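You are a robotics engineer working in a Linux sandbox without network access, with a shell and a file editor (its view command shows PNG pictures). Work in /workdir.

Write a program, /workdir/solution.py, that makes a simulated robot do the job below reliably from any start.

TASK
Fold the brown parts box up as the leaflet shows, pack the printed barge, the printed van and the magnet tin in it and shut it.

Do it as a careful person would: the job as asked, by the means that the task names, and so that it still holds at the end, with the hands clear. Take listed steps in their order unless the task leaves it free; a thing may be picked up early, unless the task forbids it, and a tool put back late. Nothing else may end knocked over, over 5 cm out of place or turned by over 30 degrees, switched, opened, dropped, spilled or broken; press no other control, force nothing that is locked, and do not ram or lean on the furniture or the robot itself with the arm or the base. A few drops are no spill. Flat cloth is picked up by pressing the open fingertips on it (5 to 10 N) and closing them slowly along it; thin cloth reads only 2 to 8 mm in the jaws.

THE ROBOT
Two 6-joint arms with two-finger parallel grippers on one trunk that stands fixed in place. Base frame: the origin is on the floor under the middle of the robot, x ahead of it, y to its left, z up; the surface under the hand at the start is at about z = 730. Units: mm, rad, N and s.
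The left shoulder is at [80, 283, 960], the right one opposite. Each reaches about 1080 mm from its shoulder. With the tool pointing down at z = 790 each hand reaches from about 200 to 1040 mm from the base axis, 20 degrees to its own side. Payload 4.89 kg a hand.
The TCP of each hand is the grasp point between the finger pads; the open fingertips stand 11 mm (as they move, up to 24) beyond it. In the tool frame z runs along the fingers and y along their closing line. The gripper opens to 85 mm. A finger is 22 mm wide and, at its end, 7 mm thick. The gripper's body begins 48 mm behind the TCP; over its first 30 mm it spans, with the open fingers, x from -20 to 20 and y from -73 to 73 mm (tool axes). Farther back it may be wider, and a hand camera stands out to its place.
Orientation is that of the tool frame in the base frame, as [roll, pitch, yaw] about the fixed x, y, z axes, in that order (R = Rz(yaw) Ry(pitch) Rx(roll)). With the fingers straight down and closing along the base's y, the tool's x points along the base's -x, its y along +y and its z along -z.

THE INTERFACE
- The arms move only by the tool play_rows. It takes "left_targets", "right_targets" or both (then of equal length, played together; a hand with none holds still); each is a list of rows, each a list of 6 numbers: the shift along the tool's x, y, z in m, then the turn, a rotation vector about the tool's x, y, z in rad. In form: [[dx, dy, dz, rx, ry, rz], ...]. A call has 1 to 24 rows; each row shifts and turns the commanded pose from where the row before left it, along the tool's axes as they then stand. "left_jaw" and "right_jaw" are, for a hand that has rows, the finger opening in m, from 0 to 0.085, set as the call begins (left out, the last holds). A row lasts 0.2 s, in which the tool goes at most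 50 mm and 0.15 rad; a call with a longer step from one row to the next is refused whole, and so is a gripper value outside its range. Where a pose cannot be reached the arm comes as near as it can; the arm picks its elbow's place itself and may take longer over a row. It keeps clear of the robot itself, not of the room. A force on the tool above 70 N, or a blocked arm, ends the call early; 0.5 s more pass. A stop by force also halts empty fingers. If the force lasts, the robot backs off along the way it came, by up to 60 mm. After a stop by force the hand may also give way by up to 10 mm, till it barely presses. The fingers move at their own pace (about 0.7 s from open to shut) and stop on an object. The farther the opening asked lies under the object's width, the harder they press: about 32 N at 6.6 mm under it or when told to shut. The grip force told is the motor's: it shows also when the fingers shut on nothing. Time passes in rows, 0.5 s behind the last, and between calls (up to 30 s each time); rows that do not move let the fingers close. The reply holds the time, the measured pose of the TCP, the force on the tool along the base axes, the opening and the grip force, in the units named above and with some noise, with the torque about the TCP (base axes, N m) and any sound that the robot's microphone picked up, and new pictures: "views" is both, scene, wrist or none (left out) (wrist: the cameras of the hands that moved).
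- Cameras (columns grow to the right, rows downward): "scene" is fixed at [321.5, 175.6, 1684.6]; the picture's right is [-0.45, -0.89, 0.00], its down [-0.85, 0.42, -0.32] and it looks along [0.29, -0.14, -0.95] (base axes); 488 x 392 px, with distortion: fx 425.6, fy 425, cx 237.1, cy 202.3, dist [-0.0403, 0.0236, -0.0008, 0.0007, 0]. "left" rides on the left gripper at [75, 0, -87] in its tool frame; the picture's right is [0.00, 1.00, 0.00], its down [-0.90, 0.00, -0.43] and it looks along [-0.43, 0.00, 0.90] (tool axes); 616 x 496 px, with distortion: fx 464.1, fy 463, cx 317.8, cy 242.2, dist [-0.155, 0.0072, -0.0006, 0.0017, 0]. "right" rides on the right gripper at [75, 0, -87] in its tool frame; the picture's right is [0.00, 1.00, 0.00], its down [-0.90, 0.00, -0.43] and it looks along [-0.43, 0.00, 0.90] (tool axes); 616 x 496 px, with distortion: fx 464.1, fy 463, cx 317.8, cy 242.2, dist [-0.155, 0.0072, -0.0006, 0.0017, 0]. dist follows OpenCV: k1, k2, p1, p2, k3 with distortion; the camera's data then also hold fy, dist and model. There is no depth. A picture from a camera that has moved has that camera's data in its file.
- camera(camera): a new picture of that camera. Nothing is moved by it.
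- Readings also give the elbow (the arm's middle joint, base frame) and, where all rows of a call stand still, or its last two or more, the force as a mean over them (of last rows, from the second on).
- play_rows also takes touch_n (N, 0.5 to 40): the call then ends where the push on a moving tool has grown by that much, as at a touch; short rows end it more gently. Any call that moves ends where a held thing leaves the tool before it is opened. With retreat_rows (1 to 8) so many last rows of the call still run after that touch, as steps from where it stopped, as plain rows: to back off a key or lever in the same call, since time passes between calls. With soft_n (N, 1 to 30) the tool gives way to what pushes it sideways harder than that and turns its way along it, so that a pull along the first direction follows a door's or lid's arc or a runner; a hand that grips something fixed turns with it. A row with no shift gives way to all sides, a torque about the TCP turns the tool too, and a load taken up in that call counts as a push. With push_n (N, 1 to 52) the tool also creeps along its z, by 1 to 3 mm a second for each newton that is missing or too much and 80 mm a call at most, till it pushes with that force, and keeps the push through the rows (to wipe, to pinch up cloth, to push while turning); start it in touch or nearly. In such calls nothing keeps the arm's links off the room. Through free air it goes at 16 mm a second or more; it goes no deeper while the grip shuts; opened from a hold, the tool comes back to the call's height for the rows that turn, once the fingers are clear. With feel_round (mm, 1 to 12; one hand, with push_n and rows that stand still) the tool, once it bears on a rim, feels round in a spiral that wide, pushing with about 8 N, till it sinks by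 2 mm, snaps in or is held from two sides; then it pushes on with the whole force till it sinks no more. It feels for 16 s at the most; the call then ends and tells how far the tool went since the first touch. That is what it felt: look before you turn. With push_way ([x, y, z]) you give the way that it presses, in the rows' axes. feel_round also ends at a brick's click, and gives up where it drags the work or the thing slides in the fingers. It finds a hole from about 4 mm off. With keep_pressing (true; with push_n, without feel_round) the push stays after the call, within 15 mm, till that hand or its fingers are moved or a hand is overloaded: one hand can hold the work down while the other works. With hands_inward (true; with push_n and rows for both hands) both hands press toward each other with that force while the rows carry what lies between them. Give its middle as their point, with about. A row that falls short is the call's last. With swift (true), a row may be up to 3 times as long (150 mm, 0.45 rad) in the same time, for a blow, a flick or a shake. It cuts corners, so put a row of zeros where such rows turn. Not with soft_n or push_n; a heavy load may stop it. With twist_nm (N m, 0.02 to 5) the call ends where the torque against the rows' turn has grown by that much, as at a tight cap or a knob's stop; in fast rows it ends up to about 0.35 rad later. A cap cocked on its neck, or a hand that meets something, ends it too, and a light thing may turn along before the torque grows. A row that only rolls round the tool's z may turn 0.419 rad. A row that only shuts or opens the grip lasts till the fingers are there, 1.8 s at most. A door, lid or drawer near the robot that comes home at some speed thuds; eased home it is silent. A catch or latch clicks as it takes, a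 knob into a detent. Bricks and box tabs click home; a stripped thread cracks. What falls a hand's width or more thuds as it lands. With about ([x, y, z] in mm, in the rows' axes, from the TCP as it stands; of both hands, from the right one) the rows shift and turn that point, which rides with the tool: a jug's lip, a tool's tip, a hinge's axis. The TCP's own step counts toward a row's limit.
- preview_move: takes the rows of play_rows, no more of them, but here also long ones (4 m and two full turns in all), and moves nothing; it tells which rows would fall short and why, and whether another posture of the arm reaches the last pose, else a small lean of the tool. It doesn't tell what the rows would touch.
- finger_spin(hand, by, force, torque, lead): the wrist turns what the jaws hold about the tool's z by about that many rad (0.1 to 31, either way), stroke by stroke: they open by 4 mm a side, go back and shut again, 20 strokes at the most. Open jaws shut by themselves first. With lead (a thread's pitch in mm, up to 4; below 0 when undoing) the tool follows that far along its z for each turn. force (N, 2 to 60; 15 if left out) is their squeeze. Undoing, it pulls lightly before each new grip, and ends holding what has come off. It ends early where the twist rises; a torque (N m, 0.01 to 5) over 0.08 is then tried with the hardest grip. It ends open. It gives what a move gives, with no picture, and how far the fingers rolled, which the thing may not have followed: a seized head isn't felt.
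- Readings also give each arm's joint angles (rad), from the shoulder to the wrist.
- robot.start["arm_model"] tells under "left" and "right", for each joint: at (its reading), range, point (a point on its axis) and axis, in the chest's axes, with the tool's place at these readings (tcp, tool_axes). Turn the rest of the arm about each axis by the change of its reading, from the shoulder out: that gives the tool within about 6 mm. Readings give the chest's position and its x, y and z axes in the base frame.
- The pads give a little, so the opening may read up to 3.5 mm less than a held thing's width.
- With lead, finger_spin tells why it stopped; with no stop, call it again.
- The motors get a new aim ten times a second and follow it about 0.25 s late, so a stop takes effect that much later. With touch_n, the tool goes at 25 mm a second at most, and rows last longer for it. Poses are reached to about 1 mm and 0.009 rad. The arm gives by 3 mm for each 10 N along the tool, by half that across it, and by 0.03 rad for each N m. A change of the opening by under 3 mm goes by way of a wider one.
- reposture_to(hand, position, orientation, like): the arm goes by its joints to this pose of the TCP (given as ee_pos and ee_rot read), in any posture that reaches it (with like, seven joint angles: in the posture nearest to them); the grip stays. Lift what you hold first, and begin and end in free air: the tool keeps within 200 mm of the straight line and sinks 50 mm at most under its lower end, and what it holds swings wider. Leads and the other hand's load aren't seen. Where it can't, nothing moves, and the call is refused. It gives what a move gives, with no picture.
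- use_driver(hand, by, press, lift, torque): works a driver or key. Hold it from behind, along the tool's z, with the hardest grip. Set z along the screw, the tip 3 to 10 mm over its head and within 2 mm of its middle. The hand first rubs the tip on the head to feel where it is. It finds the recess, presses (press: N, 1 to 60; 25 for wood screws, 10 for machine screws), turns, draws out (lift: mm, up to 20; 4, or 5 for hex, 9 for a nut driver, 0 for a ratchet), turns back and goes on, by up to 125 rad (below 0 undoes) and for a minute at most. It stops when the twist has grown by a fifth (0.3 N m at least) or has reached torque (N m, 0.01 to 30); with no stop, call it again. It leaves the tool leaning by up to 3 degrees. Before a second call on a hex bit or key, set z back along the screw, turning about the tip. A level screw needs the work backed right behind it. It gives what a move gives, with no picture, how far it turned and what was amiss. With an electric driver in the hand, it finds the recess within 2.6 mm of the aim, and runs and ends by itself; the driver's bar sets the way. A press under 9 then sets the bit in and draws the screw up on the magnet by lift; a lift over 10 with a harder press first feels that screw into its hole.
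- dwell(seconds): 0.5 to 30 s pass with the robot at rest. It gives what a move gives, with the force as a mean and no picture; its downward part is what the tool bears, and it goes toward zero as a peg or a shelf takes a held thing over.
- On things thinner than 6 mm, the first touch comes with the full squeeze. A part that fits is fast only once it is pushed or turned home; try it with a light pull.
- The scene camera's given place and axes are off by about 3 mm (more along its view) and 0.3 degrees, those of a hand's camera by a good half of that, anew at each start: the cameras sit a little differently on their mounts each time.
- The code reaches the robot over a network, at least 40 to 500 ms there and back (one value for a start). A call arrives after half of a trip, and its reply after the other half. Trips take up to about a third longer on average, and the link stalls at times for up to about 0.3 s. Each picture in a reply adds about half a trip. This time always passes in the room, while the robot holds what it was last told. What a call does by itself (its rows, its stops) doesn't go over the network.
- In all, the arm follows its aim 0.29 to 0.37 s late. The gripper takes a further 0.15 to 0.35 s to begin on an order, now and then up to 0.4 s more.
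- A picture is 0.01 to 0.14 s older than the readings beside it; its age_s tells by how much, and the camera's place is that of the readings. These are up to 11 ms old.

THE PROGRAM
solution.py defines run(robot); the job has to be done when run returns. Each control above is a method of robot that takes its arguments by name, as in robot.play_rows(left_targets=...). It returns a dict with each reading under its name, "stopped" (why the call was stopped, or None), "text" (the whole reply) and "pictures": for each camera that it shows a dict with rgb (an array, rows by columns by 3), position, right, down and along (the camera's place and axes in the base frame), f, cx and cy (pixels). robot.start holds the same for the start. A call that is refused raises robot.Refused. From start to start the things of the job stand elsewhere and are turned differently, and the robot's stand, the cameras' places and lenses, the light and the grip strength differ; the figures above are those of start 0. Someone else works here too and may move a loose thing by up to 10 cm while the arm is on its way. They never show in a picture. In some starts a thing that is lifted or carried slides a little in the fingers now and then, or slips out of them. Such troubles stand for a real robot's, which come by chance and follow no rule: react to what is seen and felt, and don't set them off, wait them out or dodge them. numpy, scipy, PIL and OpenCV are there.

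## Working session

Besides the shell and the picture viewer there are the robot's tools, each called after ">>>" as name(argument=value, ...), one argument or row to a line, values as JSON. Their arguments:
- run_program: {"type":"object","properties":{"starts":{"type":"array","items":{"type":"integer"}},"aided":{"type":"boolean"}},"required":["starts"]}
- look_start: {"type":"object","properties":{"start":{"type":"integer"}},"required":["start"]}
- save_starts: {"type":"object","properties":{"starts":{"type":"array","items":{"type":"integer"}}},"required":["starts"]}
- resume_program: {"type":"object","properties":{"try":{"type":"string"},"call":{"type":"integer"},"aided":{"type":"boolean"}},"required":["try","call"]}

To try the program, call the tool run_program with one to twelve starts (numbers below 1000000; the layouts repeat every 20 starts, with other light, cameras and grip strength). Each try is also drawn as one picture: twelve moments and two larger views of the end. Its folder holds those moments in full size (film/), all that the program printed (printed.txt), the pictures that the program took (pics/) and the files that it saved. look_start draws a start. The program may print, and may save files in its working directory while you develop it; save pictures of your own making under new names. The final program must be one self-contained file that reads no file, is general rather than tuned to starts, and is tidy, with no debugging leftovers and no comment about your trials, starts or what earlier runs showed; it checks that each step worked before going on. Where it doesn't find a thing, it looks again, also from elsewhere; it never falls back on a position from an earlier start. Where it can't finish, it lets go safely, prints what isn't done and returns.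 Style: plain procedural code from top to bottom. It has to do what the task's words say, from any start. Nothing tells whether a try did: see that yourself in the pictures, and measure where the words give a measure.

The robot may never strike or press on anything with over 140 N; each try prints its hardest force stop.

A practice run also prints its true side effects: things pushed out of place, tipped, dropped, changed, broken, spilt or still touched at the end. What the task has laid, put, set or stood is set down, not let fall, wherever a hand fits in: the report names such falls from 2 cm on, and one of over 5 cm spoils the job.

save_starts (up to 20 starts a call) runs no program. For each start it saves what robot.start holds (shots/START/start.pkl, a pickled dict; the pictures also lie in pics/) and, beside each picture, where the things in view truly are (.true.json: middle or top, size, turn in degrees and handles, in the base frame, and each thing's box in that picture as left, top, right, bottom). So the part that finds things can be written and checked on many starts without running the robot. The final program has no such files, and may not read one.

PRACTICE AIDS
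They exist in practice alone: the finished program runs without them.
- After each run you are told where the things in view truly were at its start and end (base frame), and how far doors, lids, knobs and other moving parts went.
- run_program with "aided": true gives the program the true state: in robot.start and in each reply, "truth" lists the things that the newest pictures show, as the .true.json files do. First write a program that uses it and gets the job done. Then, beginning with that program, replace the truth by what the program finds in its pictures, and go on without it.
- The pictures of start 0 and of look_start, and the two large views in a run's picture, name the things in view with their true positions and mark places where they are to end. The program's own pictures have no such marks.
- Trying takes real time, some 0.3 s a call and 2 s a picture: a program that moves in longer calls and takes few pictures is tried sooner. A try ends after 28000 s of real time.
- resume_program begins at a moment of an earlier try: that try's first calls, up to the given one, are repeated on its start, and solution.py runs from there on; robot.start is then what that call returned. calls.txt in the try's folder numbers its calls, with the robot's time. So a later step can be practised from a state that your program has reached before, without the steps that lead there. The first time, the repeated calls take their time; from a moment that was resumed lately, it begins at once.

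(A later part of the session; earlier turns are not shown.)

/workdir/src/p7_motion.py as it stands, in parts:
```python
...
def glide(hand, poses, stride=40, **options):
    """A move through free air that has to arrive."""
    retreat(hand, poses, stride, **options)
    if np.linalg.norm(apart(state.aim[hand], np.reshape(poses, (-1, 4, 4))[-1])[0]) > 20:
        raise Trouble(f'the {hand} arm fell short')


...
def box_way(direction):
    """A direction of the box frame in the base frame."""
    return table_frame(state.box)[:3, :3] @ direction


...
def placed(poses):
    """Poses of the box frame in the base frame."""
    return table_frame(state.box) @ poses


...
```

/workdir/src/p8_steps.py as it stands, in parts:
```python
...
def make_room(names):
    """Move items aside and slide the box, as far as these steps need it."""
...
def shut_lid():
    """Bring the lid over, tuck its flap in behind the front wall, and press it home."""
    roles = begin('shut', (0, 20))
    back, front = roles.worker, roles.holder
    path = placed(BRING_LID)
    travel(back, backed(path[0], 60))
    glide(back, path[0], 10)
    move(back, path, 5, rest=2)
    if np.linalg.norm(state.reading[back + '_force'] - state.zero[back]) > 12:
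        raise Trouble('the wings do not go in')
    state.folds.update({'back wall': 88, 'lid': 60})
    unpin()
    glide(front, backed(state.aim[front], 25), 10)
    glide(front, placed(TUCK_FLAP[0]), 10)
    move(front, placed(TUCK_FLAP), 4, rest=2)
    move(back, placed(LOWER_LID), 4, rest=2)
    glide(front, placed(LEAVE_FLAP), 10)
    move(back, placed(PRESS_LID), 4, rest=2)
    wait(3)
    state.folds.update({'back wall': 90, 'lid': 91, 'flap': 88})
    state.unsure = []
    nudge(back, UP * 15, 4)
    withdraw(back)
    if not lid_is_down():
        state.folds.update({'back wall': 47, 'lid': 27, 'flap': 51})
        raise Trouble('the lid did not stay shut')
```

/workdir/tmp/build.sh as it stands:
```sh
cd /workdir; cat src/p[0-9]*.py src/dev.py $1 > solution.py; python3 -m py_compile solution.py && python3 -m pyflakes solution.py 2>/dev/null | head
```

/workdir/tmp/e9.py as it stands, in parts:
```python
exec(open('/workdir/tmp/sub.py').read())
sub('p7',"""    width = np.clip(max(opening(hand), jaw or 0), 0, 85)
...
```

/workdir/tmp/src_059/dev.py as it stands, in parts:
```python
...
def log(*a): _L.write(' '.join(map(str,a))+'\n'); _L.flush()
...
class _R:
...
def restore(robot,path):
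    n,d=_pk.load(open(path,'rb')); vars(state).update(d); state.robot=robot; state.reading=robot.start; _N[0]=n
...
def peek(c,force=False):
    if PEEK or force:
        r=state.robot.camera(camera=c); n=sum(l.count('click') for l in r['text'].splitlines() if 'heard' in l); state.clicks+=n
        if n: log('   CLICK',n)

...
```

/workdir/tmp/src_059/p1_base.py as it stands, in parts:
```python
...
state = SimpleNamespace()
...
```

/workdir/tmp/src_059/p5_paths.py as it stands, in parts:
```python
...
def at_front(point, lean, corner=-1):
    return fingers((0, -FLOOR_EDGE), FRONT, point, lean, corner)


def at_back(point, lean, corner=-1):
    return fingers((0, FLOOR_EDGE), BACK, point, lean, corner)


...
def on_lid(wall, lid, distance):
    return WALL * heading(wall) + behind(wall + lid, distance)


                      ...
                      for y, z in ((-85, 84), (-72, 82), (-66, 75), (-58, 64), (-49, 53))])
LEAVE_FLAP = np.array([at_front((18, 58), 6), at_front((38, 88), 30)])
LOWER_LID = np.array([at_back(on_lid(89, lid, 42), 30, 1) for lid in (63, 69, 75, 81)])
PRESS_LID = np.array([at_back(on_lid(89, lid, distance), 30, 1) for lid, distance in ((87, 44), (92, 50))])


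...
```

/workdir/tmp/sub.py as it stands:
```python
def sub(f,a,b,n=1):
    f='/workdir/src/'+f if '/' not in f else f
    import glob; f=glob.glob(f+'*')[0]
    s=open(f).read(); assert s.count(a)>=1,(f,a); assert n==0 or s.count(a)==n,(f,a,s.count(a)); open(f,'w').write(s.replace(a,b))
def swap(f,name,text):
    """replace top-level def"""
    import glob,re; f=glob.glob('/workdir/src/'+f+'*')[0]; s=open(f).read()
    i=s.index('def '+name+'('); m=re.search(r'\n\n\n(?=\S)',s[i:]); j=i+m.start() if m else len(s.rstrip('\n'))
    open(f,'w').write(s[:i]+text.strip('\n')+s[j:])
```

```bash
cd /workdir && python3 tmp/sh1.py; for f in runs/05[679]_*/log.txt; do grep "shut_lid [lr] " $f | grep -v "<" | sed -n 4p | cut -c1-90; done
```

```text
056_start115/ [ 1.3 -0.8 -0.4] tuck-4.5 low [-0.   2.9  7.8] press [0.1 0.2 2. ] z74 bw=87 llw=96 l=92 lf=87 rlw=98 | ls=91 lf=49 rlw=98 rs=91 ['0.96']
056_start63/l [-1.6  2.7 -0.8] tuck-2.6 low [-0.1  2.5 10.4] press [-0.1  0.8  3.4] z75 bw=87 l=90 lf=89 rlw=97 | ls=90 lf=50 rs=90 ['0.95']
056_start72/l [ 1.1  1.1 -0.2] tuck-2.5 low [-0.5  1.6  8. ] press [-0.8  0.7  2.4] z72 bw=87 l=94 lf=86 rlw=97 | ls=90 lf=49 rs=91 ['0.95']
056_start73/l [0.6 2.  0. ] tuck-3.2 low [-1.4  1.9  7.8] press [0.8 1.2 2.6] z74 bw=87 llw=96 l=93 lf=87 | ls=91 lf=50 rs=91 ['0.96']
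056_start75/l [-1.6  3.9 -0.7] tuck-3.5 low [-0.1  2.7  8.9] press [0.9 1.3 3.4] z73 bw=87 llw=96 l=92 lf=87 | ls=90 lf=51 rs=90 ['0.96']
056_start77/l [ 2.1  4.7 -0.2] tuck-3.0 low [-2.4  4.8 11.9] press [0.2 1.3 1.9] z73 bw=87 llw=96 l=93 lf=87 | ls=91 lf=50 rs=91 ['0.96']
056_start79/l [ 1.5 -0.4 -0.5] tuck-3.3 low [1.3 3.6 7.2] press [-0.8  1.4  2.7] z75 bw=87 l=91 lf=88 rlw=97 | ls=90 lf=50 rs=90 ['0.95']
056_start93/l [-1.3  2.3 -0.4] tuck-2.8 low [-0.5  1.9 10.4] press [0.8 1.9 2.8] z72 bw=87 llw=96 l=95 lf=85 | ls=90 lf=51 rs=91 ['0.93']
056_start95/l [ 1.3 -1.5 -0.6] tuck-4.4 low [-0.1  2.2  8.6] press [0.2 1.1 1.8] z74 bw=87 llw=97 l=92 lf=87 rlw=96 | ls=91 lf=50 rlw=96 rs=91 ['0.95']
057_start101/ [-0.9  0.3  0.5] tuck-1.5 low [-0.   1.6  8. ] press [-0.3  0.4  1.3] z74 bw=87 llw=98 l=92 lf=88 rlw=98 | ls=91 lf=54 rlw=98 rs=91 ['0.96']
057_start103/ [-3.9  1.1 -0.8] tuck-0.9 low [1.4 2.  8.1] press [-0.1  2.6  5.7] z76 bw=87 l=87 lf=91 rlw=90 | ls=90 lf=66 rs=90 ['0.96']
057_start104/ [-3.9  1.1 -0.8] tuck-4.0 low [-0.9  2.9  8.2] press [-0.3  0.7  0.6] z74 bw=87 llw=96 l=94 lf=86 |  ['0.96']
057_start106/ [ 0.3 -0.6 -0.9] tuck-2.9 low [-1.9  3.3  6.9] press [0.5 0.9 1.9] z72 bw=87 llw=96 l=95 lf=84 rlw=96 | ls=90 lf=50 rlw=96 rs=90 ['0.96']
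057_start110/ [0.4 1.4 0.3] tuck-2.9 low [-2.9  3.5 10.2] press [-1.2  0.5  1. ] z74 bw=87 llw=94 l=93 lf=86 | ls=91 lf=51 rs=90 ['0.96']
057_start113/ [0.9 0.5 0.5] tuck-2.7 low [-0.1  2.3  7.8] press [0.2 0.1 2.2] z73 bw=87 llw=96 l=93 lf=86 | ls=92 lf=53 rs=92 ['0.95']
057_start116/ [ 2.1 -0.4  0.1] tuck-2.8 low [-1.6  2.1  7.7] press [0.7 0.7 3. ] z74 bw=87 l=93 lf=86 rlw=96 | ls=90 lf=50 rs=90 ['0.95']
057_start118/ [-1.2  1.2  0.5] tuck-3.8 low [0.2 0.7 0.9] press [ 0.1 -0.1  0.3] z73 bw=50 llw=80 l=25 lf=54 rlw=96 | ls=90 lf=52 rs=90 ['0.23', '0.28']
057_start118/ [-1.7  1.7  0.8] tuck0.0 low [0.1 6.2 6.1] press [ 0.2 -0.5  1. ] z74 bw=37 llw=79 l=18 lf=46 rlw=96 | ls=90 lf=54 rs=90 ['0.62', '0.12']
057_start119/ [-1.2 -1.   1.1] tuck-2.7 low [-0.3  4.7 10.1] press [0.9 1.1 2.2] z73 bw=87 l=93 lf=86 rlw=97 | ls=90 lf=51 rs=90 ['0.96']
057_start122/ [-0.7 -0.8 -0.1] tuck-2.6 low [-1.2  2.3  8. ] press [-1.2  0.8  3.1] z74 bw=87 llw=97 l=93 lf=87 rlw=97 | llw=97 ls=91 lf=52 rs=91 ['0.95']
057_start138/ [ 1.  -2.2 -0.5] tuck-2.7 low [-0.3  2.1  6.1] press [0.6 0.9 1.1] z74 bw=87 l=92 lf=87 rlw=96 | ls=90 lf=52 rs=90 ['0.96']
059_start103/ [-3.1  2.4  0.1] tuck-3.2 low [1.2 2.8 7.2] press [-0.5 -0.5  2.8] z75 bw=87 llw=96 l=90 lf=88 | ls=90 lf=52 rs=90 ['0.96']
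059_start118/ [-0.   2.5  0.4] tuck-3.3 low [-1.1  2.1  8.2] press [-1.   0.5  2.7] z74 bw=87 l=92 lf=88 rlw=95 | ls=90 lf=49 rs=90 ['0.96']
059_start122/ [-0.7 -0.5  0. ] tuck-2.3 low [0.1 2.3 8.2] press [0.2 0.5 2.8] z74 bw=87 l=92 lf=87 rlw=95 | ls=91 lf=50 rs=91 ['0.96']
059_start143/ [ 1.9 -0.9 -0.1] tuck-3.2 low [-0.   2.5  8.2] press [-0.1  1.4  2.1] z73 bw=87 llw=96 l=93 lf=86 rlw=96 | ls=90 lf=51 rs=90 ['0.96']
059_start146/ [-0.2  2.6 -0.1] tuck-2.6 low [-0.6  2.9  7.6] press [-2.1  2.4  7.3] z77 bw=52 llw=94 l=48 lf=48 rlw=96 | ls=91 lf=49 rs=90 ['0.42', '0.63']
059_start153/ [-2.3  2.6 -0.2] tuck-3.6 low [-0.7  2.9  8. ] press [0.9 2.2 3. ] z74 bw=87 llw=96 l=92 lf=87 | ls=91 lf=50 rs=91 ['0.95']
059_start155/ [ 1.8  1.5 -0.3] tuck-2.5 low [-0.7  2.3  8.6] press [1.2 1.4 2.1] z74 bw=87 llw=96 l=92 lf=87 rlw=97 | llw=96 ls=91 lf=50 rs=91 ['0.96']
059_start158/ [ 2.5 -2.4 -0.1] tuck-2.0 low [1.8 5.1 9.4] press [-0.6 -0.1  2. ] z76 bw=87 l=90 lf=89 rlw=97 | ls=90 lf=51 rs=91 ['0.92']
059_start159/ [-0.4  1.5 -0.2] tuck-2.9 low [ 1.6  2.4 10. ] press [-0.8  1.4  3. ] z75 bw=87 l=91 lf=88 rlw=97 | ls=91 lf=50 rs=90 ['0.95']
551 1880s shut_lid l [ 0.7 24.  84.9] F[-0.   2.9  7.8] op0.1 
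409 1296s shut_lid r [-0.7 23.9 86.8] F[-0.1  2.5 10.4] op0.0 
370 1177s shut_lid l [ 1.4 25.5 85.4] F[-0.5  1.6  8. ] op0.0 
370 1198s shut_lid l [ 0.8 25.7 84.4] F[-1.4  1.9  7.8] op0.1 
457 1571s shut_lid l [ 1.  24.7 85.4] F[-0.1  2.7  8.9] op0.0 
377 1261s shut_lid l [ 1.3 27.4 84.5] F[-2.4  4.8 11.9] op0.0 
367 1228s shut_lid l [ 0.2 24.6 85.1] F[1.3 3.6 7.2] op0.0 
361 1150s shut_lid r [-0.3 27.2 83.2] F[-0.5  1.9 10.4] op0.1 
422 1404s shut_lid l [ 0.8 25.2 85.3] F[-0.1  2.2  8.6] op0.0 
350 1113s shut_lid l [-0.5 25.1 84.5] F[-0.   1.6  8. ] op0.0 
457 1614s shut_lid r [ 0.1 25.7 85.2] F[1.4 2.  8.1] op0.2 
362 1123s shut_lid l [-0.1 25.4 84.4] F[-0.9  2.9  8.2] op0.1 
373 1174s shut_lid l [-0.1 24.7 84.7] F[-1.9  3.3  6.9] op0.2 
358 1091s shut_lid l [ 1.8 25.5 84.1] F[-2.9  3.5 10.2] op0.0 
371 1175s shut_lid l [-0.3 26.  84.2] F[-0.1  2.3  7.8] op0.0 
366 1156s shut_lid l [-0.5 26.8 85.2] F[-1.6  2.1  7.7] op0.0 
412 1403s shut_lid r [-1.1 25.8 82.2] F[0.2 0.7 0.9] op0.0 
374 1259s shut_lid l [ 0.3 24.  85.5] F[-0.3  4.7 10.1] op0.2 
442 1460s shut_lid l [ 0.8 25.8 84.2] F[-1.2  2.3  8. ] op0.0 
363 1124s shut_lid r [-0.8 24.9 85.1] F[-0.3  2.1  6.1] op0.0 
513 1452s shut_lid r [ 0.3 24.2 86.1] F[1.2 2.8 7.2] op0.0 
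489 1310s shut_lid r [-1.5 23.2 85. ] F[-1.1  2.1  8.2] op0.4 
500 1325s shut_lid l [ 0.5 26.4 85.1] F[0.1 2.3 8.2] op0.2 
540 1437s shut_lid r [ 0.7 23.7 84.6] F[-0.   2.5  8.2] op0.0 
432 1021s shut_lid l [ 1.1 26.3 86.9] F[-0.6  2.9  7.6] op0.1 
477 1201s shut_lid r [-0.5 26.7 85. ] F[-0.7  2.9  8. ] op0.1 
589 1610s shut_lid l [ 1.2 25.1 85.1] F[-0.7  2.3  8.6] op0.0 
477 1335s shut_lid r [-2.4 22.2 85.7] F[1.8 5.1 9.4] op0.2 
501 1396s shut_lid l [ 1.  24.7 86.2] F[ 1.6  2.4 10. ] op0.0 
```

```bash
cd /workdir && python3 -c "
import cv2,numpy as np
ims=[cv2.imread(f'runs/060_start146/pics/{n}_right.png') for n in (490,492,494,496)]
cv2.imwrite('tmp/a.png',np.vstack([np.hstack(ims[:2]),np.hstack(ims[2:])]))"
```

```text
(no output)
```

View /workdir/tmp/a.png

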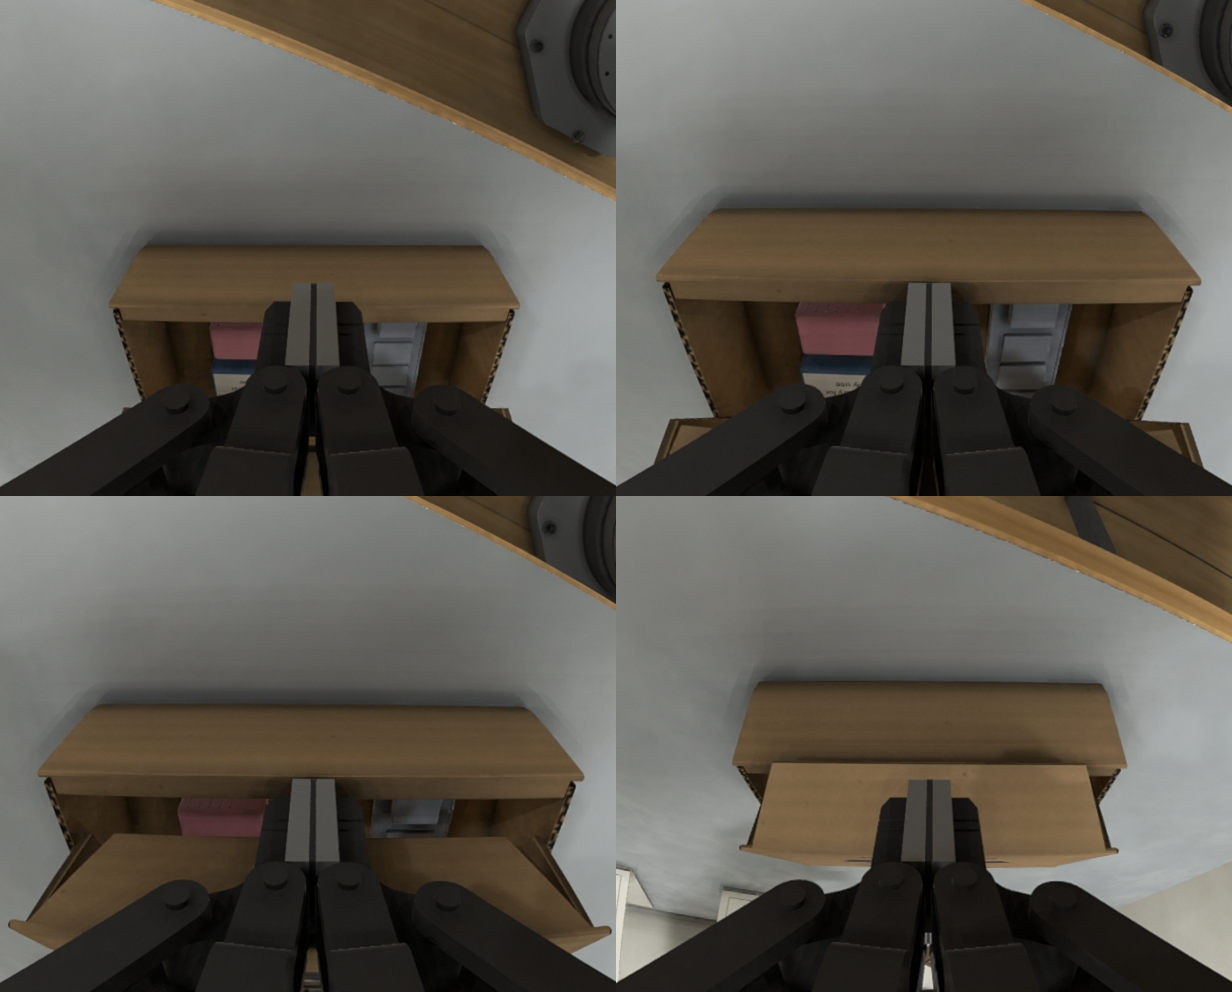

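```bash
cd /workdir && cat > tmp/e10.py <<'EOF'
exec(open('/workdir/tmp/sub.py').read())
sub('p5',"""LEAVE_FLAP = np.array([at_front((18, 58), 6), at_front((38, 88), 30)])
""","""YIELD_TO_LID = np.array([at_front((reach, 51.5), lean) for reach, lean in ((-10.5, 10), (-7, 14), (-1, 14))])
LEAVE_FLAP = np.array([at_front((18, 58), 14), at_front((38, 88), 30)])
""")
sub('p5',"""PRESS_LID = np.array([at_back(on_lid(89, lid, distance), 30, 1) for lid, distance in ((87, 44), (92, 50))])
""","""SINK_FLAP = np.array([at_back(on_lid(89, lid, 43), 30, 1) for lid in (86, 88, 88)])
PRESS_LID = at_back(on_lid(89, 93, 50), 30, 1)[None]
""")
sub('p8',"""    glide(front, placed(LEAVE_FLAP), 10)
""","""    play({back: placed(SINK_FLAP), front: placed(YIELD_TO_LID)}, 1.5)
    glide(front, placed(LEAVE_FLAP), 10)
""")
EOF
python3 tmp/e10.py
cat > dev/s1.py <<'EOF'


def run(robot):
    robot=_R(robot); restore(robot,'/workdir/runs/059_start146/ck_j12.pkl')
    global play, begin
    _m=play; _b=begin
    def play(*a,**k):
        r=_m(*a,**k)
        import sys
        names=[sys._getframe(i).f_code.co_name for i in (1,2)]
        if 'shut_lid' in names and state.folds['lid']>55: peek('right',True)
        return r
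    def begin(*a,**k):
        r=_b(*a,**k); state.box=state.box+box_way((0,ERR,0)); return r
    try:
        make_room(['shut']); shut_lid()
    except Exception: log(_tb.format_exc())
ERR=2
EOF
sh tmp/build.sh dev/s1.py
```

```text
(no output)
```

>>> resume_program(
  try="059_start146",
  call=411,
  aided=true,
)

```text
start 146: the program ran to its end; ended at 1044 s after 38 calls; force stops 0; side effects: none; picture: runs/061_start146/film.png
truly, at the start (base frame, mm): brown parts box middle [600.0, -71.0, 731.0], turned -22.0 degrees; printed barge middle [479.0, 138.0, 739.0], turned 132.0 degrees; brown parts box inside top [601.0, -69.0, 733.0], turned -22.0 degrees; printed van middle [800.0, -114.0, 739.0], turned -150.0 degrees; magnet tin middle [759.0, -343.0, 738.0], turned -76.0 degrees; brown parts box lid flap middle [690.0, 149.0, 731.0], turned to 0.0 degrees (shut 90.0, open 0.0); parts box leaflet middle [860.0, 228.0, 863.0], turned -46.0 degrees; brown parts box lid middle [662.0, 80.0, 731.0], turned to -0.0 degrees (shut 90.0, open 0.0); brown parts box left lid wing middle [576.0, 118.0, 731.0], turned to 0.0 degrees (shut 90.0, open 0.0); brown parts box right lid wing middle [749.0, 48.0, 731.0], turned to 0.0 degrees (shut 90.0, open 0.0); brown parts box back wall middle [632.0, 7.0, 731.0], turned to -0.0 degrees (shut 90.0, open 0.0); brown parts box left back ear middle [536.0, 46.0, 731.0], turned to 0.0 degrees (shut 90.0, open 0.0); brown parts box right back ear middle [728.0, -33.0, 731.0], turned to 0.0 degrees (shut 90.0, open 0.0); brown parts box inner wall middle [549.0, -196.0, 731.0], turned to 0.0 degrees (shut 90.0, open 0.0); brown parts box wall top middle [559.0, -173.0, 731.0], turned to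 -0.0 degrees (shut 90.0, open 0.0); brown parts box left side middle [504.0, -31.0, 731.0], turned to 0.0 degrees (shut 90.0, open 0.0)
truly, at the end (base frame, mm): brown parts box middle [610.0, -159.0, 731.0], turned -23.0 degrees; printed barge middle [574.0, -141.0, 742.0], turned 67.0 degrees; brown parts box inside top [611.0, -158.0, 733.0], turned -23.0 degrees; printed van middle [629.0, -186.0, 742.0], turned 157.0 degrees; magnet tin middle [646.0, -148.0, 741.0], turned -24.0 degrees; brown parts box left lid wing middle [542.0, -126.0, 764.0], turned to 94.0 degrees (shut 90.0, open 0.0); brown parts box left side middle [536.0, -127.0, 754.0], turned to 90.6 degrees (shut 90.0, open 0.0); brown parts box left back ear middle [582.0, -84.0, 754.0], turned to 89.4 degrees (shut 90.0, open 0.0); brown parts box lid middle [613.0, -152.0, 780.0], turned to 89.6 degrees (shut 90.0, open 0.0); brown parts box wall top middle [588.0, -213.0, 776.0], turned to 92.3 degrees (shut 90.0, open 0.0); brown parts box lid flap middle [591.0, -205.0, 765.0], turned to 89.2 degrees (shut 90.0, open 0.0); brown parts box back wall middle [635.0, -101.0, 754.0], turned to 86.9 degrees (shut 90.0, open 0.0); brown parts box inner wall middle [589.0, -210.0, 754.0], turned to 86.8 degrees (shut 90.0, open 0.0); brown parts box front wall middle [586.0, -216.0, 754.0], turned to 89.4 degrees (shut 90.0, open 0.0); brown parts box right back ear middle [685.0, -127.0, 754.0], turned to 89.3 degrees (shut 90.0, open 0.0); brown parts box right front ear middle [636.0, -234.0, 754.0], turned to 89.6 degrees (shut 90.0, open 0.0)
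truly, parts that move: brown parts box lid flap turns from 90 (shut) to 0 (open) degrees: 0 at the start, 0 to 117.2 on the way, 89.2 at the end; brown parts box lid turns from 90 (shut) to 0 (open) degrees: -0 at the start, -0 to 89.6 on the way, 89.6 at the end; brown parts box left lid wing turns from 90 (shut) to 0 (open) degrees: 0 at the start, 0 to 94 on the way, 94 at the end; brown parts box right lid wing turns from 90 (shut) to 0 (open) degrees: 0 at the start, 0 to 96.1 on the way, 96 at the end; brown parts box back wall turns from 90 (shut) to 0 (open) degrees: -0 at the start, -0 to 90.6 on the way, 86.9 at the end; brown parts box left back ear turns from 90 (shut) to 0 (open) degrees: 0 at the start, 0 to 90 on the way, 89.4 at the end; brown parts box right back ear turns from 90 (shut) to 0 (open) degrees: 0 at the start, 0 to 90 on the way, 89.3 at the end; brown parts box inner wall turns from 90 (shut) to 0 (open) degrees: 0 at the start, 0 to 86.8 on the way, 86.8 at the end
```

```bash
cd /workdir; cut -c1-220 runs/061_start146/log.txt | sed -n 8,70p
```

```text
420 CAM left look_from<begin<begin bw=46 fw=89 iw=87 lbe=87 ls=91 l=26 lf=49 rbe=86 rfe=90 rs=90 wt=92
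   fit 0.87 [ 612.9 -152.9  336.7] {} 0.3s
   SEE left True  err [0.9 2.1] -0.3
424 993s retreat<glide<travel l [  1.1 160.2 114.8] F[-0.1 -0.1  1. ] op0.2 
425 995s retreat<glide<shut_lid l [  1.1 132.9  61.5] F[ 0.3 -1.3 -0.3] op0.2 
426 1001s shut_lid l [-0.  37.4 98.8] F[0.1 1.2 1. ] op0.2 
427 1002s shut_lid l [ -0.3  33.2 100.7] F[-0.3  0.9  0.9] op0.2 
428 1004s retreat<unpin<shut_lid r [ -0.9 -71.4  86.9] F[-0.4 -0.2  0.1] op0.2 
429 1005s retreat<glide<shut_lid r [  1.1 -89.1 103.2] F[ 0.6  0.2 -0.8] op0.2 
430 1008s retreat<glide<shut_lid r [ -0.7 -98.7 107.1] F[-0.8 -0.7  0.4] op0.2 
431 1012s shut_lid r [ -1.1 -60.6  75.4] F[-1.9 -1.9 -0.7] op0.2 
432 CAM right shut_lid bw=90 fw=89 iw=87 lbe=90 llw=94 l=49 lf=98 rbe=90 rfe=90 rlw=96 wt=92
433 1015s shut_lid l [ 0.7 26.3 87.3] F[-0.5  2.5  8.2] op0.2 
434 CAM right shut_lid bw=90 fw=89 iw=87 lbe=90 llw=94 l=66 lf=117 rbe=90 rfe=90 rlw=96 wt=92
435 1018s shut_lid l [ 0.6 23.7 81.3] F[1.9 0.9 4.7] op0.2 r [ -0.3 -75.6  74.4] F[-0.8 -0.2  0.7] op0.2 
436 CAM right shut_lid bw=90 fw=89 iw=87 lbe=90 llw=94 l=77 lf=98 rbe=90 rfe=90 rlw=96 wt=92
437 1020s retreat<glide<shut_lid r [  -0.7 -119.3  105.3] F[-0.6 -0.4  0.2] op0.2 
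438 1022s shut_lid l [-0.3 16.  75.3] F[0.2 0.3 1.6] op0.2 
439 CAM right shut_lid bw=90 fw=89 iw=87 lbe=90 llw=94 ls=91 l=88 lf=92 rbe=90 rlw=96 wt=92
440 1026s wait<shut_lid l [-0.3 15.9 75.2] F[-0.2 -0.4  2.2] op0.2 r [  -0.8 -119.1  105.3] F[ 0.1 -0.6  0.6] op0.2 
441 1027s shut_lid l [-0.4 15.9 88.8] F[-0.   0.3  1.2] op0.2 
442 1029s retreat<withdraw<shut_lid l [  1.3  15.8 159.2] F[ 0.2 -0.5  0.3] op0.2 
444 1035s retreat<glide<travel l [-506.5  437.2  311.4] F[-0.7 -0.1 -0.8] op0.2 
445 1037s retreat<glide<travel l [-529.6  459.7  319.1] F[-0.2 -0.2  0.4] op0.2 
447 1042s retreat<glide<travel r [-115.   -13.   192.4] F[0.1 0.2 0. ] op85.1 
448 1044s retreat<glide<travel r [-130.     0.1  203.3] F[ 0.5 -0.4  0.7] op85.1 
449 CAM right look_from<lid_is_down<g bw=87 fw=89 iw=87 lbe=89 llw=94 ls=91 l=90 lf=89 rbe=89 rfe=90 wt=92
   fit 0.92 [ 612.3 -158.1  337.5] {} 0.2s
   SEE right True  err [2.3 0.9] 0.5
   fit 0.91 [ 611.4 -157.9  336.7] {} 0.1s
   LID True
```

```bash
cd /workdir && sed -i 's/^ERR=2/ERR=-6/' dev/s1.py && sh tmp/build.sh dev/s1.py; (sh tmp/mock.sh > tmp/mock.out 2>&1 &) ; cat tmp/mock.sh
```

```text
cd /workdir; (OMP_NUM_THREADS=1 python3 tmp/mock.py "${1:-range(0,20,2)}" > tmp/m0.txt 2>&1 & OMP_NUM_THREADS=1 python3 tmp/mock.py "${2:-range(1,20,2)}" > tmp/m1.txt 2>&1; wait); cat tmp/m0.txt tmp/m1.txt | grep -v "^{" | sort -n | cut -c1-420
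```

>>> resume_program(
  try="059_start146",
  call=411,
  aided=true,
)

```text
start 146: the program ran to its end; ended at 1044 s after 38 calls; force stops 0; side effects: none; picture: runs/062_start146/film.png
truly, at the start (base frame, mm): brown parts box middle [600.0, -71.0, 731.0], turned -22.0 degrees; printed barge middle [479.0, 138.0, 739.0], turned 132.0 degrees; brown parts box inside top [601.0, -69.0, 733.0], turned -22.0 degrees; printed van middle [800.0, -114.0, 739.0], turned -150.0 degrees; magnet tin middle [759.0, -343.0, 738.0], turned -76.0 degrees; brown parts box lid flap middle [690.0, 149.0, 731.0], turned to 0.0 degrees (shut 90.0, open 0.0); parts box leaflet middle [860.0, 228.0, 863.0], turned -46.0 degrees; brown parts box lid middle [662.0, 80.0, 731.0], turned to -0.0 degrees (shut 90.0, open 0.0); brown parts box left lid wing middle [576.0, 118.0, 731.0], turned to 0.0 degrees (shut 90.0, open 0.0); brown parts box right lid wing middle [749.0, 48.0, 731.0], turned to 0.0 degrees (shut 90.0, open 0.0); brown parts box back wall middle [632.0, 7.0, 731.0], turned to -0.0 degrees (shut 90.0, open 0.0); brown parts box left back ear middle [536.0, 46.0, 731.0], turned to 0.0 degrees (shut 90.0, open 0.0); brown parts box right back ear middle [728.0, -33.0, 731.0], turned to 0.0 degrees (shut 90.0, open 0.0); brown parts box inner wall middle [549.0, -196.0, 731.0], turned to 0.0 degrees (shut 90.0, open 0.0); brown parts box wall top middle [559.0, -173.0, 731.0], turned to -0.0 degrees (shut 90.0, open 0.0); brown parts box left side middle [504.0, -31.0, 731.0], turned to 0.0 degrees (shut 90.0, open 0.0)
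truly, at the end (base frame, mm): brown parts box middle [611.0, -158.0, 731.0], turned -23.0 degrees; printed barge middle [575.0, -140.0, 742.0], turned 67.0 degrees; brown parts box inside top [612.0, -156.0, 733.0], turned -23.0 degrees; printed van middle [629.0, -184.0, 742.0], turned 157.0 degrees; magnet tin middle [647.0, -146.0, 741.0], turned -24.0 degrees; brown parts box left lid wing middle [543.0, -124.0, 761.0], turned to 93.9 degrees (shut 90.0, open 0.0); brown parts box left side middle [536.0, -126.0, 754.0], turned to 90.6 degrees (shut 90.0, open 0.0); brown parts box lid middle [614.0, -151.0, 777.0], turned to 92.0 degrees (shut 90.0, open 0.0); brown parts box left back ear middle [582.0, -82.0, 754.0], turned to 89.4 degrees (shut 90.0, open 0.0); brown parts box wall top middle [588.0, -212.0, 776.0], turned to 92.0 degrees (shut 90.0, open 0.0); brown parts box lid flap middle [591.0, -204.0, 760.0], turned to 87.3 degrees (shut 90.0, open 0.0); brown parts box inner wall middle [590.0, -208.0, 754.0], turned to 87.1 degrees (shut 90.0, open 0.0); brown parts box front wall middle [587.0, -215.0, 754.0], turned to 89.4 degrees (shut 90.0, open 0.0); brown parts box back wall middle [635.0, -100.0, 754.0], turned to 87.1 degrees (shut 90.0, open 0.0); brown parts box right back ear middle [685.0, -126.0, 754.0], turned to 89.4 degrees (shut 90.0, open 0.0); brown parts box right lid wing middle [682.0, -183.0, 761.0], turned to 96.0 degrees (shut 90.0, open 0.0)
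truly, parts that move: brown parts box lid flap turns from 90 (shut) to 0 (open) degrees: 0 at the start, 0 to 104.2 on the way, 87.3 at the end; brown parts box lid turns from 90 (shut) to 0 (open) degrees: -0 at the start, -0 to 92 on the way, 92 at the end; brown parts box left lid wing turns from 90 (shut) to 0 (open) degrees: 0 at the start, 0 to 94 on the way, 93.9 at the end; brown parts box right lid wing turns from 90 (shut) to 0 (open) degrees: 0 at the start, 0 to 96.1 on the way, 96 at the end; brown parts box back wall turns from 90 (shut) to 0 (open) degrees: -0 at the start, -0 to 90.6 on the way, 87.1 at the end; brown parts box left back ear turns from 90 (shut) to 0 (open) degrees: 0 at the start, 0 to 90 on the way, 89.4 at the end; brown parts box right back ear turns from 90 (shut) to 0 (open) degrees: 0 at the start, 0 to 90 on the way, 89.4 at the end; brown parts box inner wall turns from 90 (shut) to 0 (open) degrees: 0 at the start, 0 to 87.1 on the way, 87.1 at the end
```

```bash
cd /workdir; cut -c1-220 runs/062_start146/log.txt | sed -n 8,70p; cat tmp/mock.out | tail -30
```

```text
420 CAM left look_from<begin<begin bw=46 fw=90 iw=87 lbe=87 llw=94 ls=91 l=26 lf=49 rbe=86 rs=90 wt=92
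   fit 0.91 [ 612.9 -152.2  337. ] {} 0.4s
   SEE left True  err [0.9 1.8] 0.0
424 993s retreat<glide<travel l [  2.3 161.6 114.1] F[ 0.6  0.5 -0.6] op0.2 
425 995s retreat<glide<shut_lid l [ -0.1 131.6  61.3] F[ 0.5 -0.6 -0.2] op0.2 
426 1001s shut_lid l [ 0.1 36.9 98.7] F[0.8 2.3 0.8] op0.2 
427 1002s shut_lid l [  0.1  32.8 101.1] F[-0.1  1.6  0.1] op0.2 
428 1003s retreat<unpin<shut_lid r [ -0.4 -64.2  86.3] F[ 1.3 -0.8  0.6] op0.2 
429 1005s retreat<glide<shut_lid r [  0.7 -82.9 103.2] F[ 0.2 -0.1  0.4] op0.2 
430 1008s retreat<glide<shut_lid r [  0.  -98.1 107.2] F[0.  0.2 0.3] op0.2 
431 1012s shut_lid r [ -0.8 -61.   74.1] F[ 0.9 -4.1  0.5] op0.2 
432 CAM right shut_lid bw=90 fw=89 iw=87 lbe=90 llw=94 ls=91 l=53 lf=86 rbe=90 rlw=96 wt=92
433 1015s shut_lid l [ 1.  25.6 86.8] F[0.2 2.4 6.8] op0.2 
434 CAM right shut_lid bw=90 fw=89 iw=87 lbe=90 llw=94 l=72 lf=104 rbe=90 rlw=96 rs=90 wt=92
435 1018s shut_lid l [ 0.5 22.8 79.5] F[1.2 1.  2.8] op0.2 r [ -0.9 -75.3  73.3] F[ 0.3 -0.3  0. ] op0.2 
436 CAM right shut_lid bw=90 fw=89 iw=87 lbe=90 llw=94 ls=91 l=82 lf=96 rbe=90 rlw=96 wt=92
437 1020s retreat<glide<shut_lid r [  -1.2 -119.3  104.8] F[0.5 0.9 0. ] op0.2 
438 1022s shut_lid l [-0.1 15.1 74.9] F[0.3 1.  2.2] op0.2 
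439 CAM right shut_lid bw=90 fw=89 iw=87 lbe=90 llw=94 ls=91 l=89 lf=91 rbe=90 rlw=96 wt=92
440 1026s wait<shut_lid l [-0.1 15.1 74.7] F[0.  1.2 1.5] op0.2 r [  -1.2 -119.2  104.7] F[-0.6 -0.9  0. ] op0.2 
441 1027s shut_lid l [-0.4 15.3 88.5] F[-0.4  0.5  0. ] op0.2 
442 1029s retreat<withdraw<shut_lid l [  1.   15.2 159. ] F[-0.9  0.8  0.1] op0.2 
444 1035s retreat<glide<travel l [-503.   447.7  312.8] F[-0.5  0.5  0.2] op0.2 
445 1036s retreat<glide<travel l [-525.4  469.6  320.6] F[0.5 0.5 0.1] op0.2 
447 1042s retreat<glide<travel r [-114.4  -13.7  193.3] F[ 0.7 -0.4  0.6] op85.1 
448 1044s retreat<glide<travel r [-129.4   -0.5  204.3] F[-0.5  0.6  0.1] op85.1 
449 CAM right look_from<lid_is_down<g bw=87 fw=89 iw=87 lbe=89 llw=94 ls=91 l=92 lf=87 rbe=89 rlw=96 wt=92
   fit 0.95 [ 610.7 -156.7  336.2] {} 0.1s
   SEE right True  err [-0.3  1.3] -0.8
   fit 0.96 [ 611.1 -156.2  336.7] {} 0.2s
   LID True
```

```bash
cd /workdir && for i in $(seq 1 20); do [ -s tmp/mock.out ] && break; sleep 5; done; cut -c1-200 tmp/mock.out | tail -24; cat src/p[0-9]*.py > solution.py; awk 'length>120' solution.py; python3 -c "import ast;ast.parse(open('/workdir/solution.py').read())"; rm -rf tmp/src_063; cp -r src tmp/src_063
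```

```text
0 ok 1064s 346 calls ['barge[-105.  -90.]', 'slide[ 0.  0. 20.]'] {} 16s
1 ok 977s 323 calls ['slide[-75. -45.   0.]'] {'pin<press_wall_top': (-4, 'l arm 5 at [465.   5. 817.] None')} 9s
2 ok 1035s 334 calls ['slide[-105.   90.  -40.]', 'slide[-15. -15.   0.]'] {'pin<press_wall_top': (-4, 'l arm 5 at [389.  83. 817.] tin')} 16s
3 ok 1066s 348 calls ['slide[-60. -75.   0.]', 'slide[-15. 105.  40.]'] {'pin<press_wall_top': (-4, 'r arm 5 at [619. 111. 817.] tin')} 15s
4 ok 1025s 333 calls ['slide[45. 60.  0.]', 'slide[-75. -45.   0.]'] {'pin<press_wall_top': (-4, 'l arm 5 at [530. -97. 817.] tin')} 10s
5 ok 1022s 330 calls ['slide[-60.   0.   0.]'] {'pin<press_wall_top': (-4, 'l arm 5 at [524. 127. 817.] tin')} 9s
6 ok 964s 320 calls [] {'retreat<withdraw': (-14, 'r reach spin138 at [775.  48. 909.] tin'), 'retreat<travel': (-12, 'r reach spin133 at [697.  24. 975.] tin')} 8s
7 ok 1019s 335 calls ['slide[30. 15. 20.]', 'slide[-30.   0.   0.]'] {'pin<press_wall_top': (-4, 'l arm 5 at [470. -10. 817.] tin')} 11s
8 ok 993s 327 calls ['slide[-15.  30.   0.]', 'slide[-45. -30.   0.]'] {'pin<press_wall_top': (-4, 'l arm 5 at [517. -36. 817.] tin')} 9s
9 ok 1023s 335 calls ['slide[-75. -15.   0.]', 'slide[15. 30.  0.]'] {'pin<press_wall_top': (-4, 'r arm 5 at [748.  70. 817.] tin')} 10s
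10 ok 1038s 335 calls ['slide[ 15. -90.   0.]'] {} 12s
11 ok 1063s 343 calls ['slide[  0. -45.   0.]', 'slide[-75.   0.   0.]', 'tin[-30.   0.]'] {'pin<press_wall_top': (-4, 'l arm 5 at [550.  77. 817.] tin')} 14s
12 ok 1042s 339 calls ['slide[-15. -15.   0.]', 'slide[-45. -45.  20.]'] {'pin<press_wall_top': (-4, 'l arm 5 at [493. -96. 817.] tin')} 11s
13 ok 1080s 350 calls ['slide[  0. -15.  20.]', 'slide[-30.   0.   0.]', 'barge[-60.  15.]'] {} 14s
14 ok 1065s 349 calls ['slide[-15. -15.   0.]', 'slide[-105.  -30.   20.]', 'van[-90. -30.]'] {'pin<press_wall_top': (-4, 'l arm 5 at [621. -14. 817.] tin')} 17s
15 ok 1144s 364 calls ['slide[120. 195.  20.]', 'barge[ 150. -330.]', 'slide[ -75. -240.    0.]'] {'pin<press_wall_top': (-4, 'l arm 5 at [ 363. -167.  817.] barge')} 44s
16 ok 1088s 354 calls ['slide[-30. 105. -20.]', 'barge[120. 135.]', 'slide[-45. -30.   0.]', 'van[-15. -15.]'] {'pin<press_wall_top': (-4, 'l arm 5 at [492.  63. 817.] barge')} 41s
17 ok 1044s 342 calls ['slide[30. 45.  0.]', 'van[ 45. -15.]', 'slide[-60. -60.   0.]'] {'pin<press_wall_top': (-4, 'l arm 5 at [491.  12. 817.] van')} 35s
18 ok 1048s 343 calls ['slide[  0. 105.  40.]', 'tin[-75.   0.]'] {'pin<press_wall_top': (-4, 'r arm 5 at [690.  21. 817.] tin')} 14s
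19 ok 1073s 346 calls ['slide[-90.  15.   0.]', 'barge[ 465. -210.]'] {'pin<press_wall_top': (-4, 'l arm 9 at [726.  65. 817.] barge')} 27s
```

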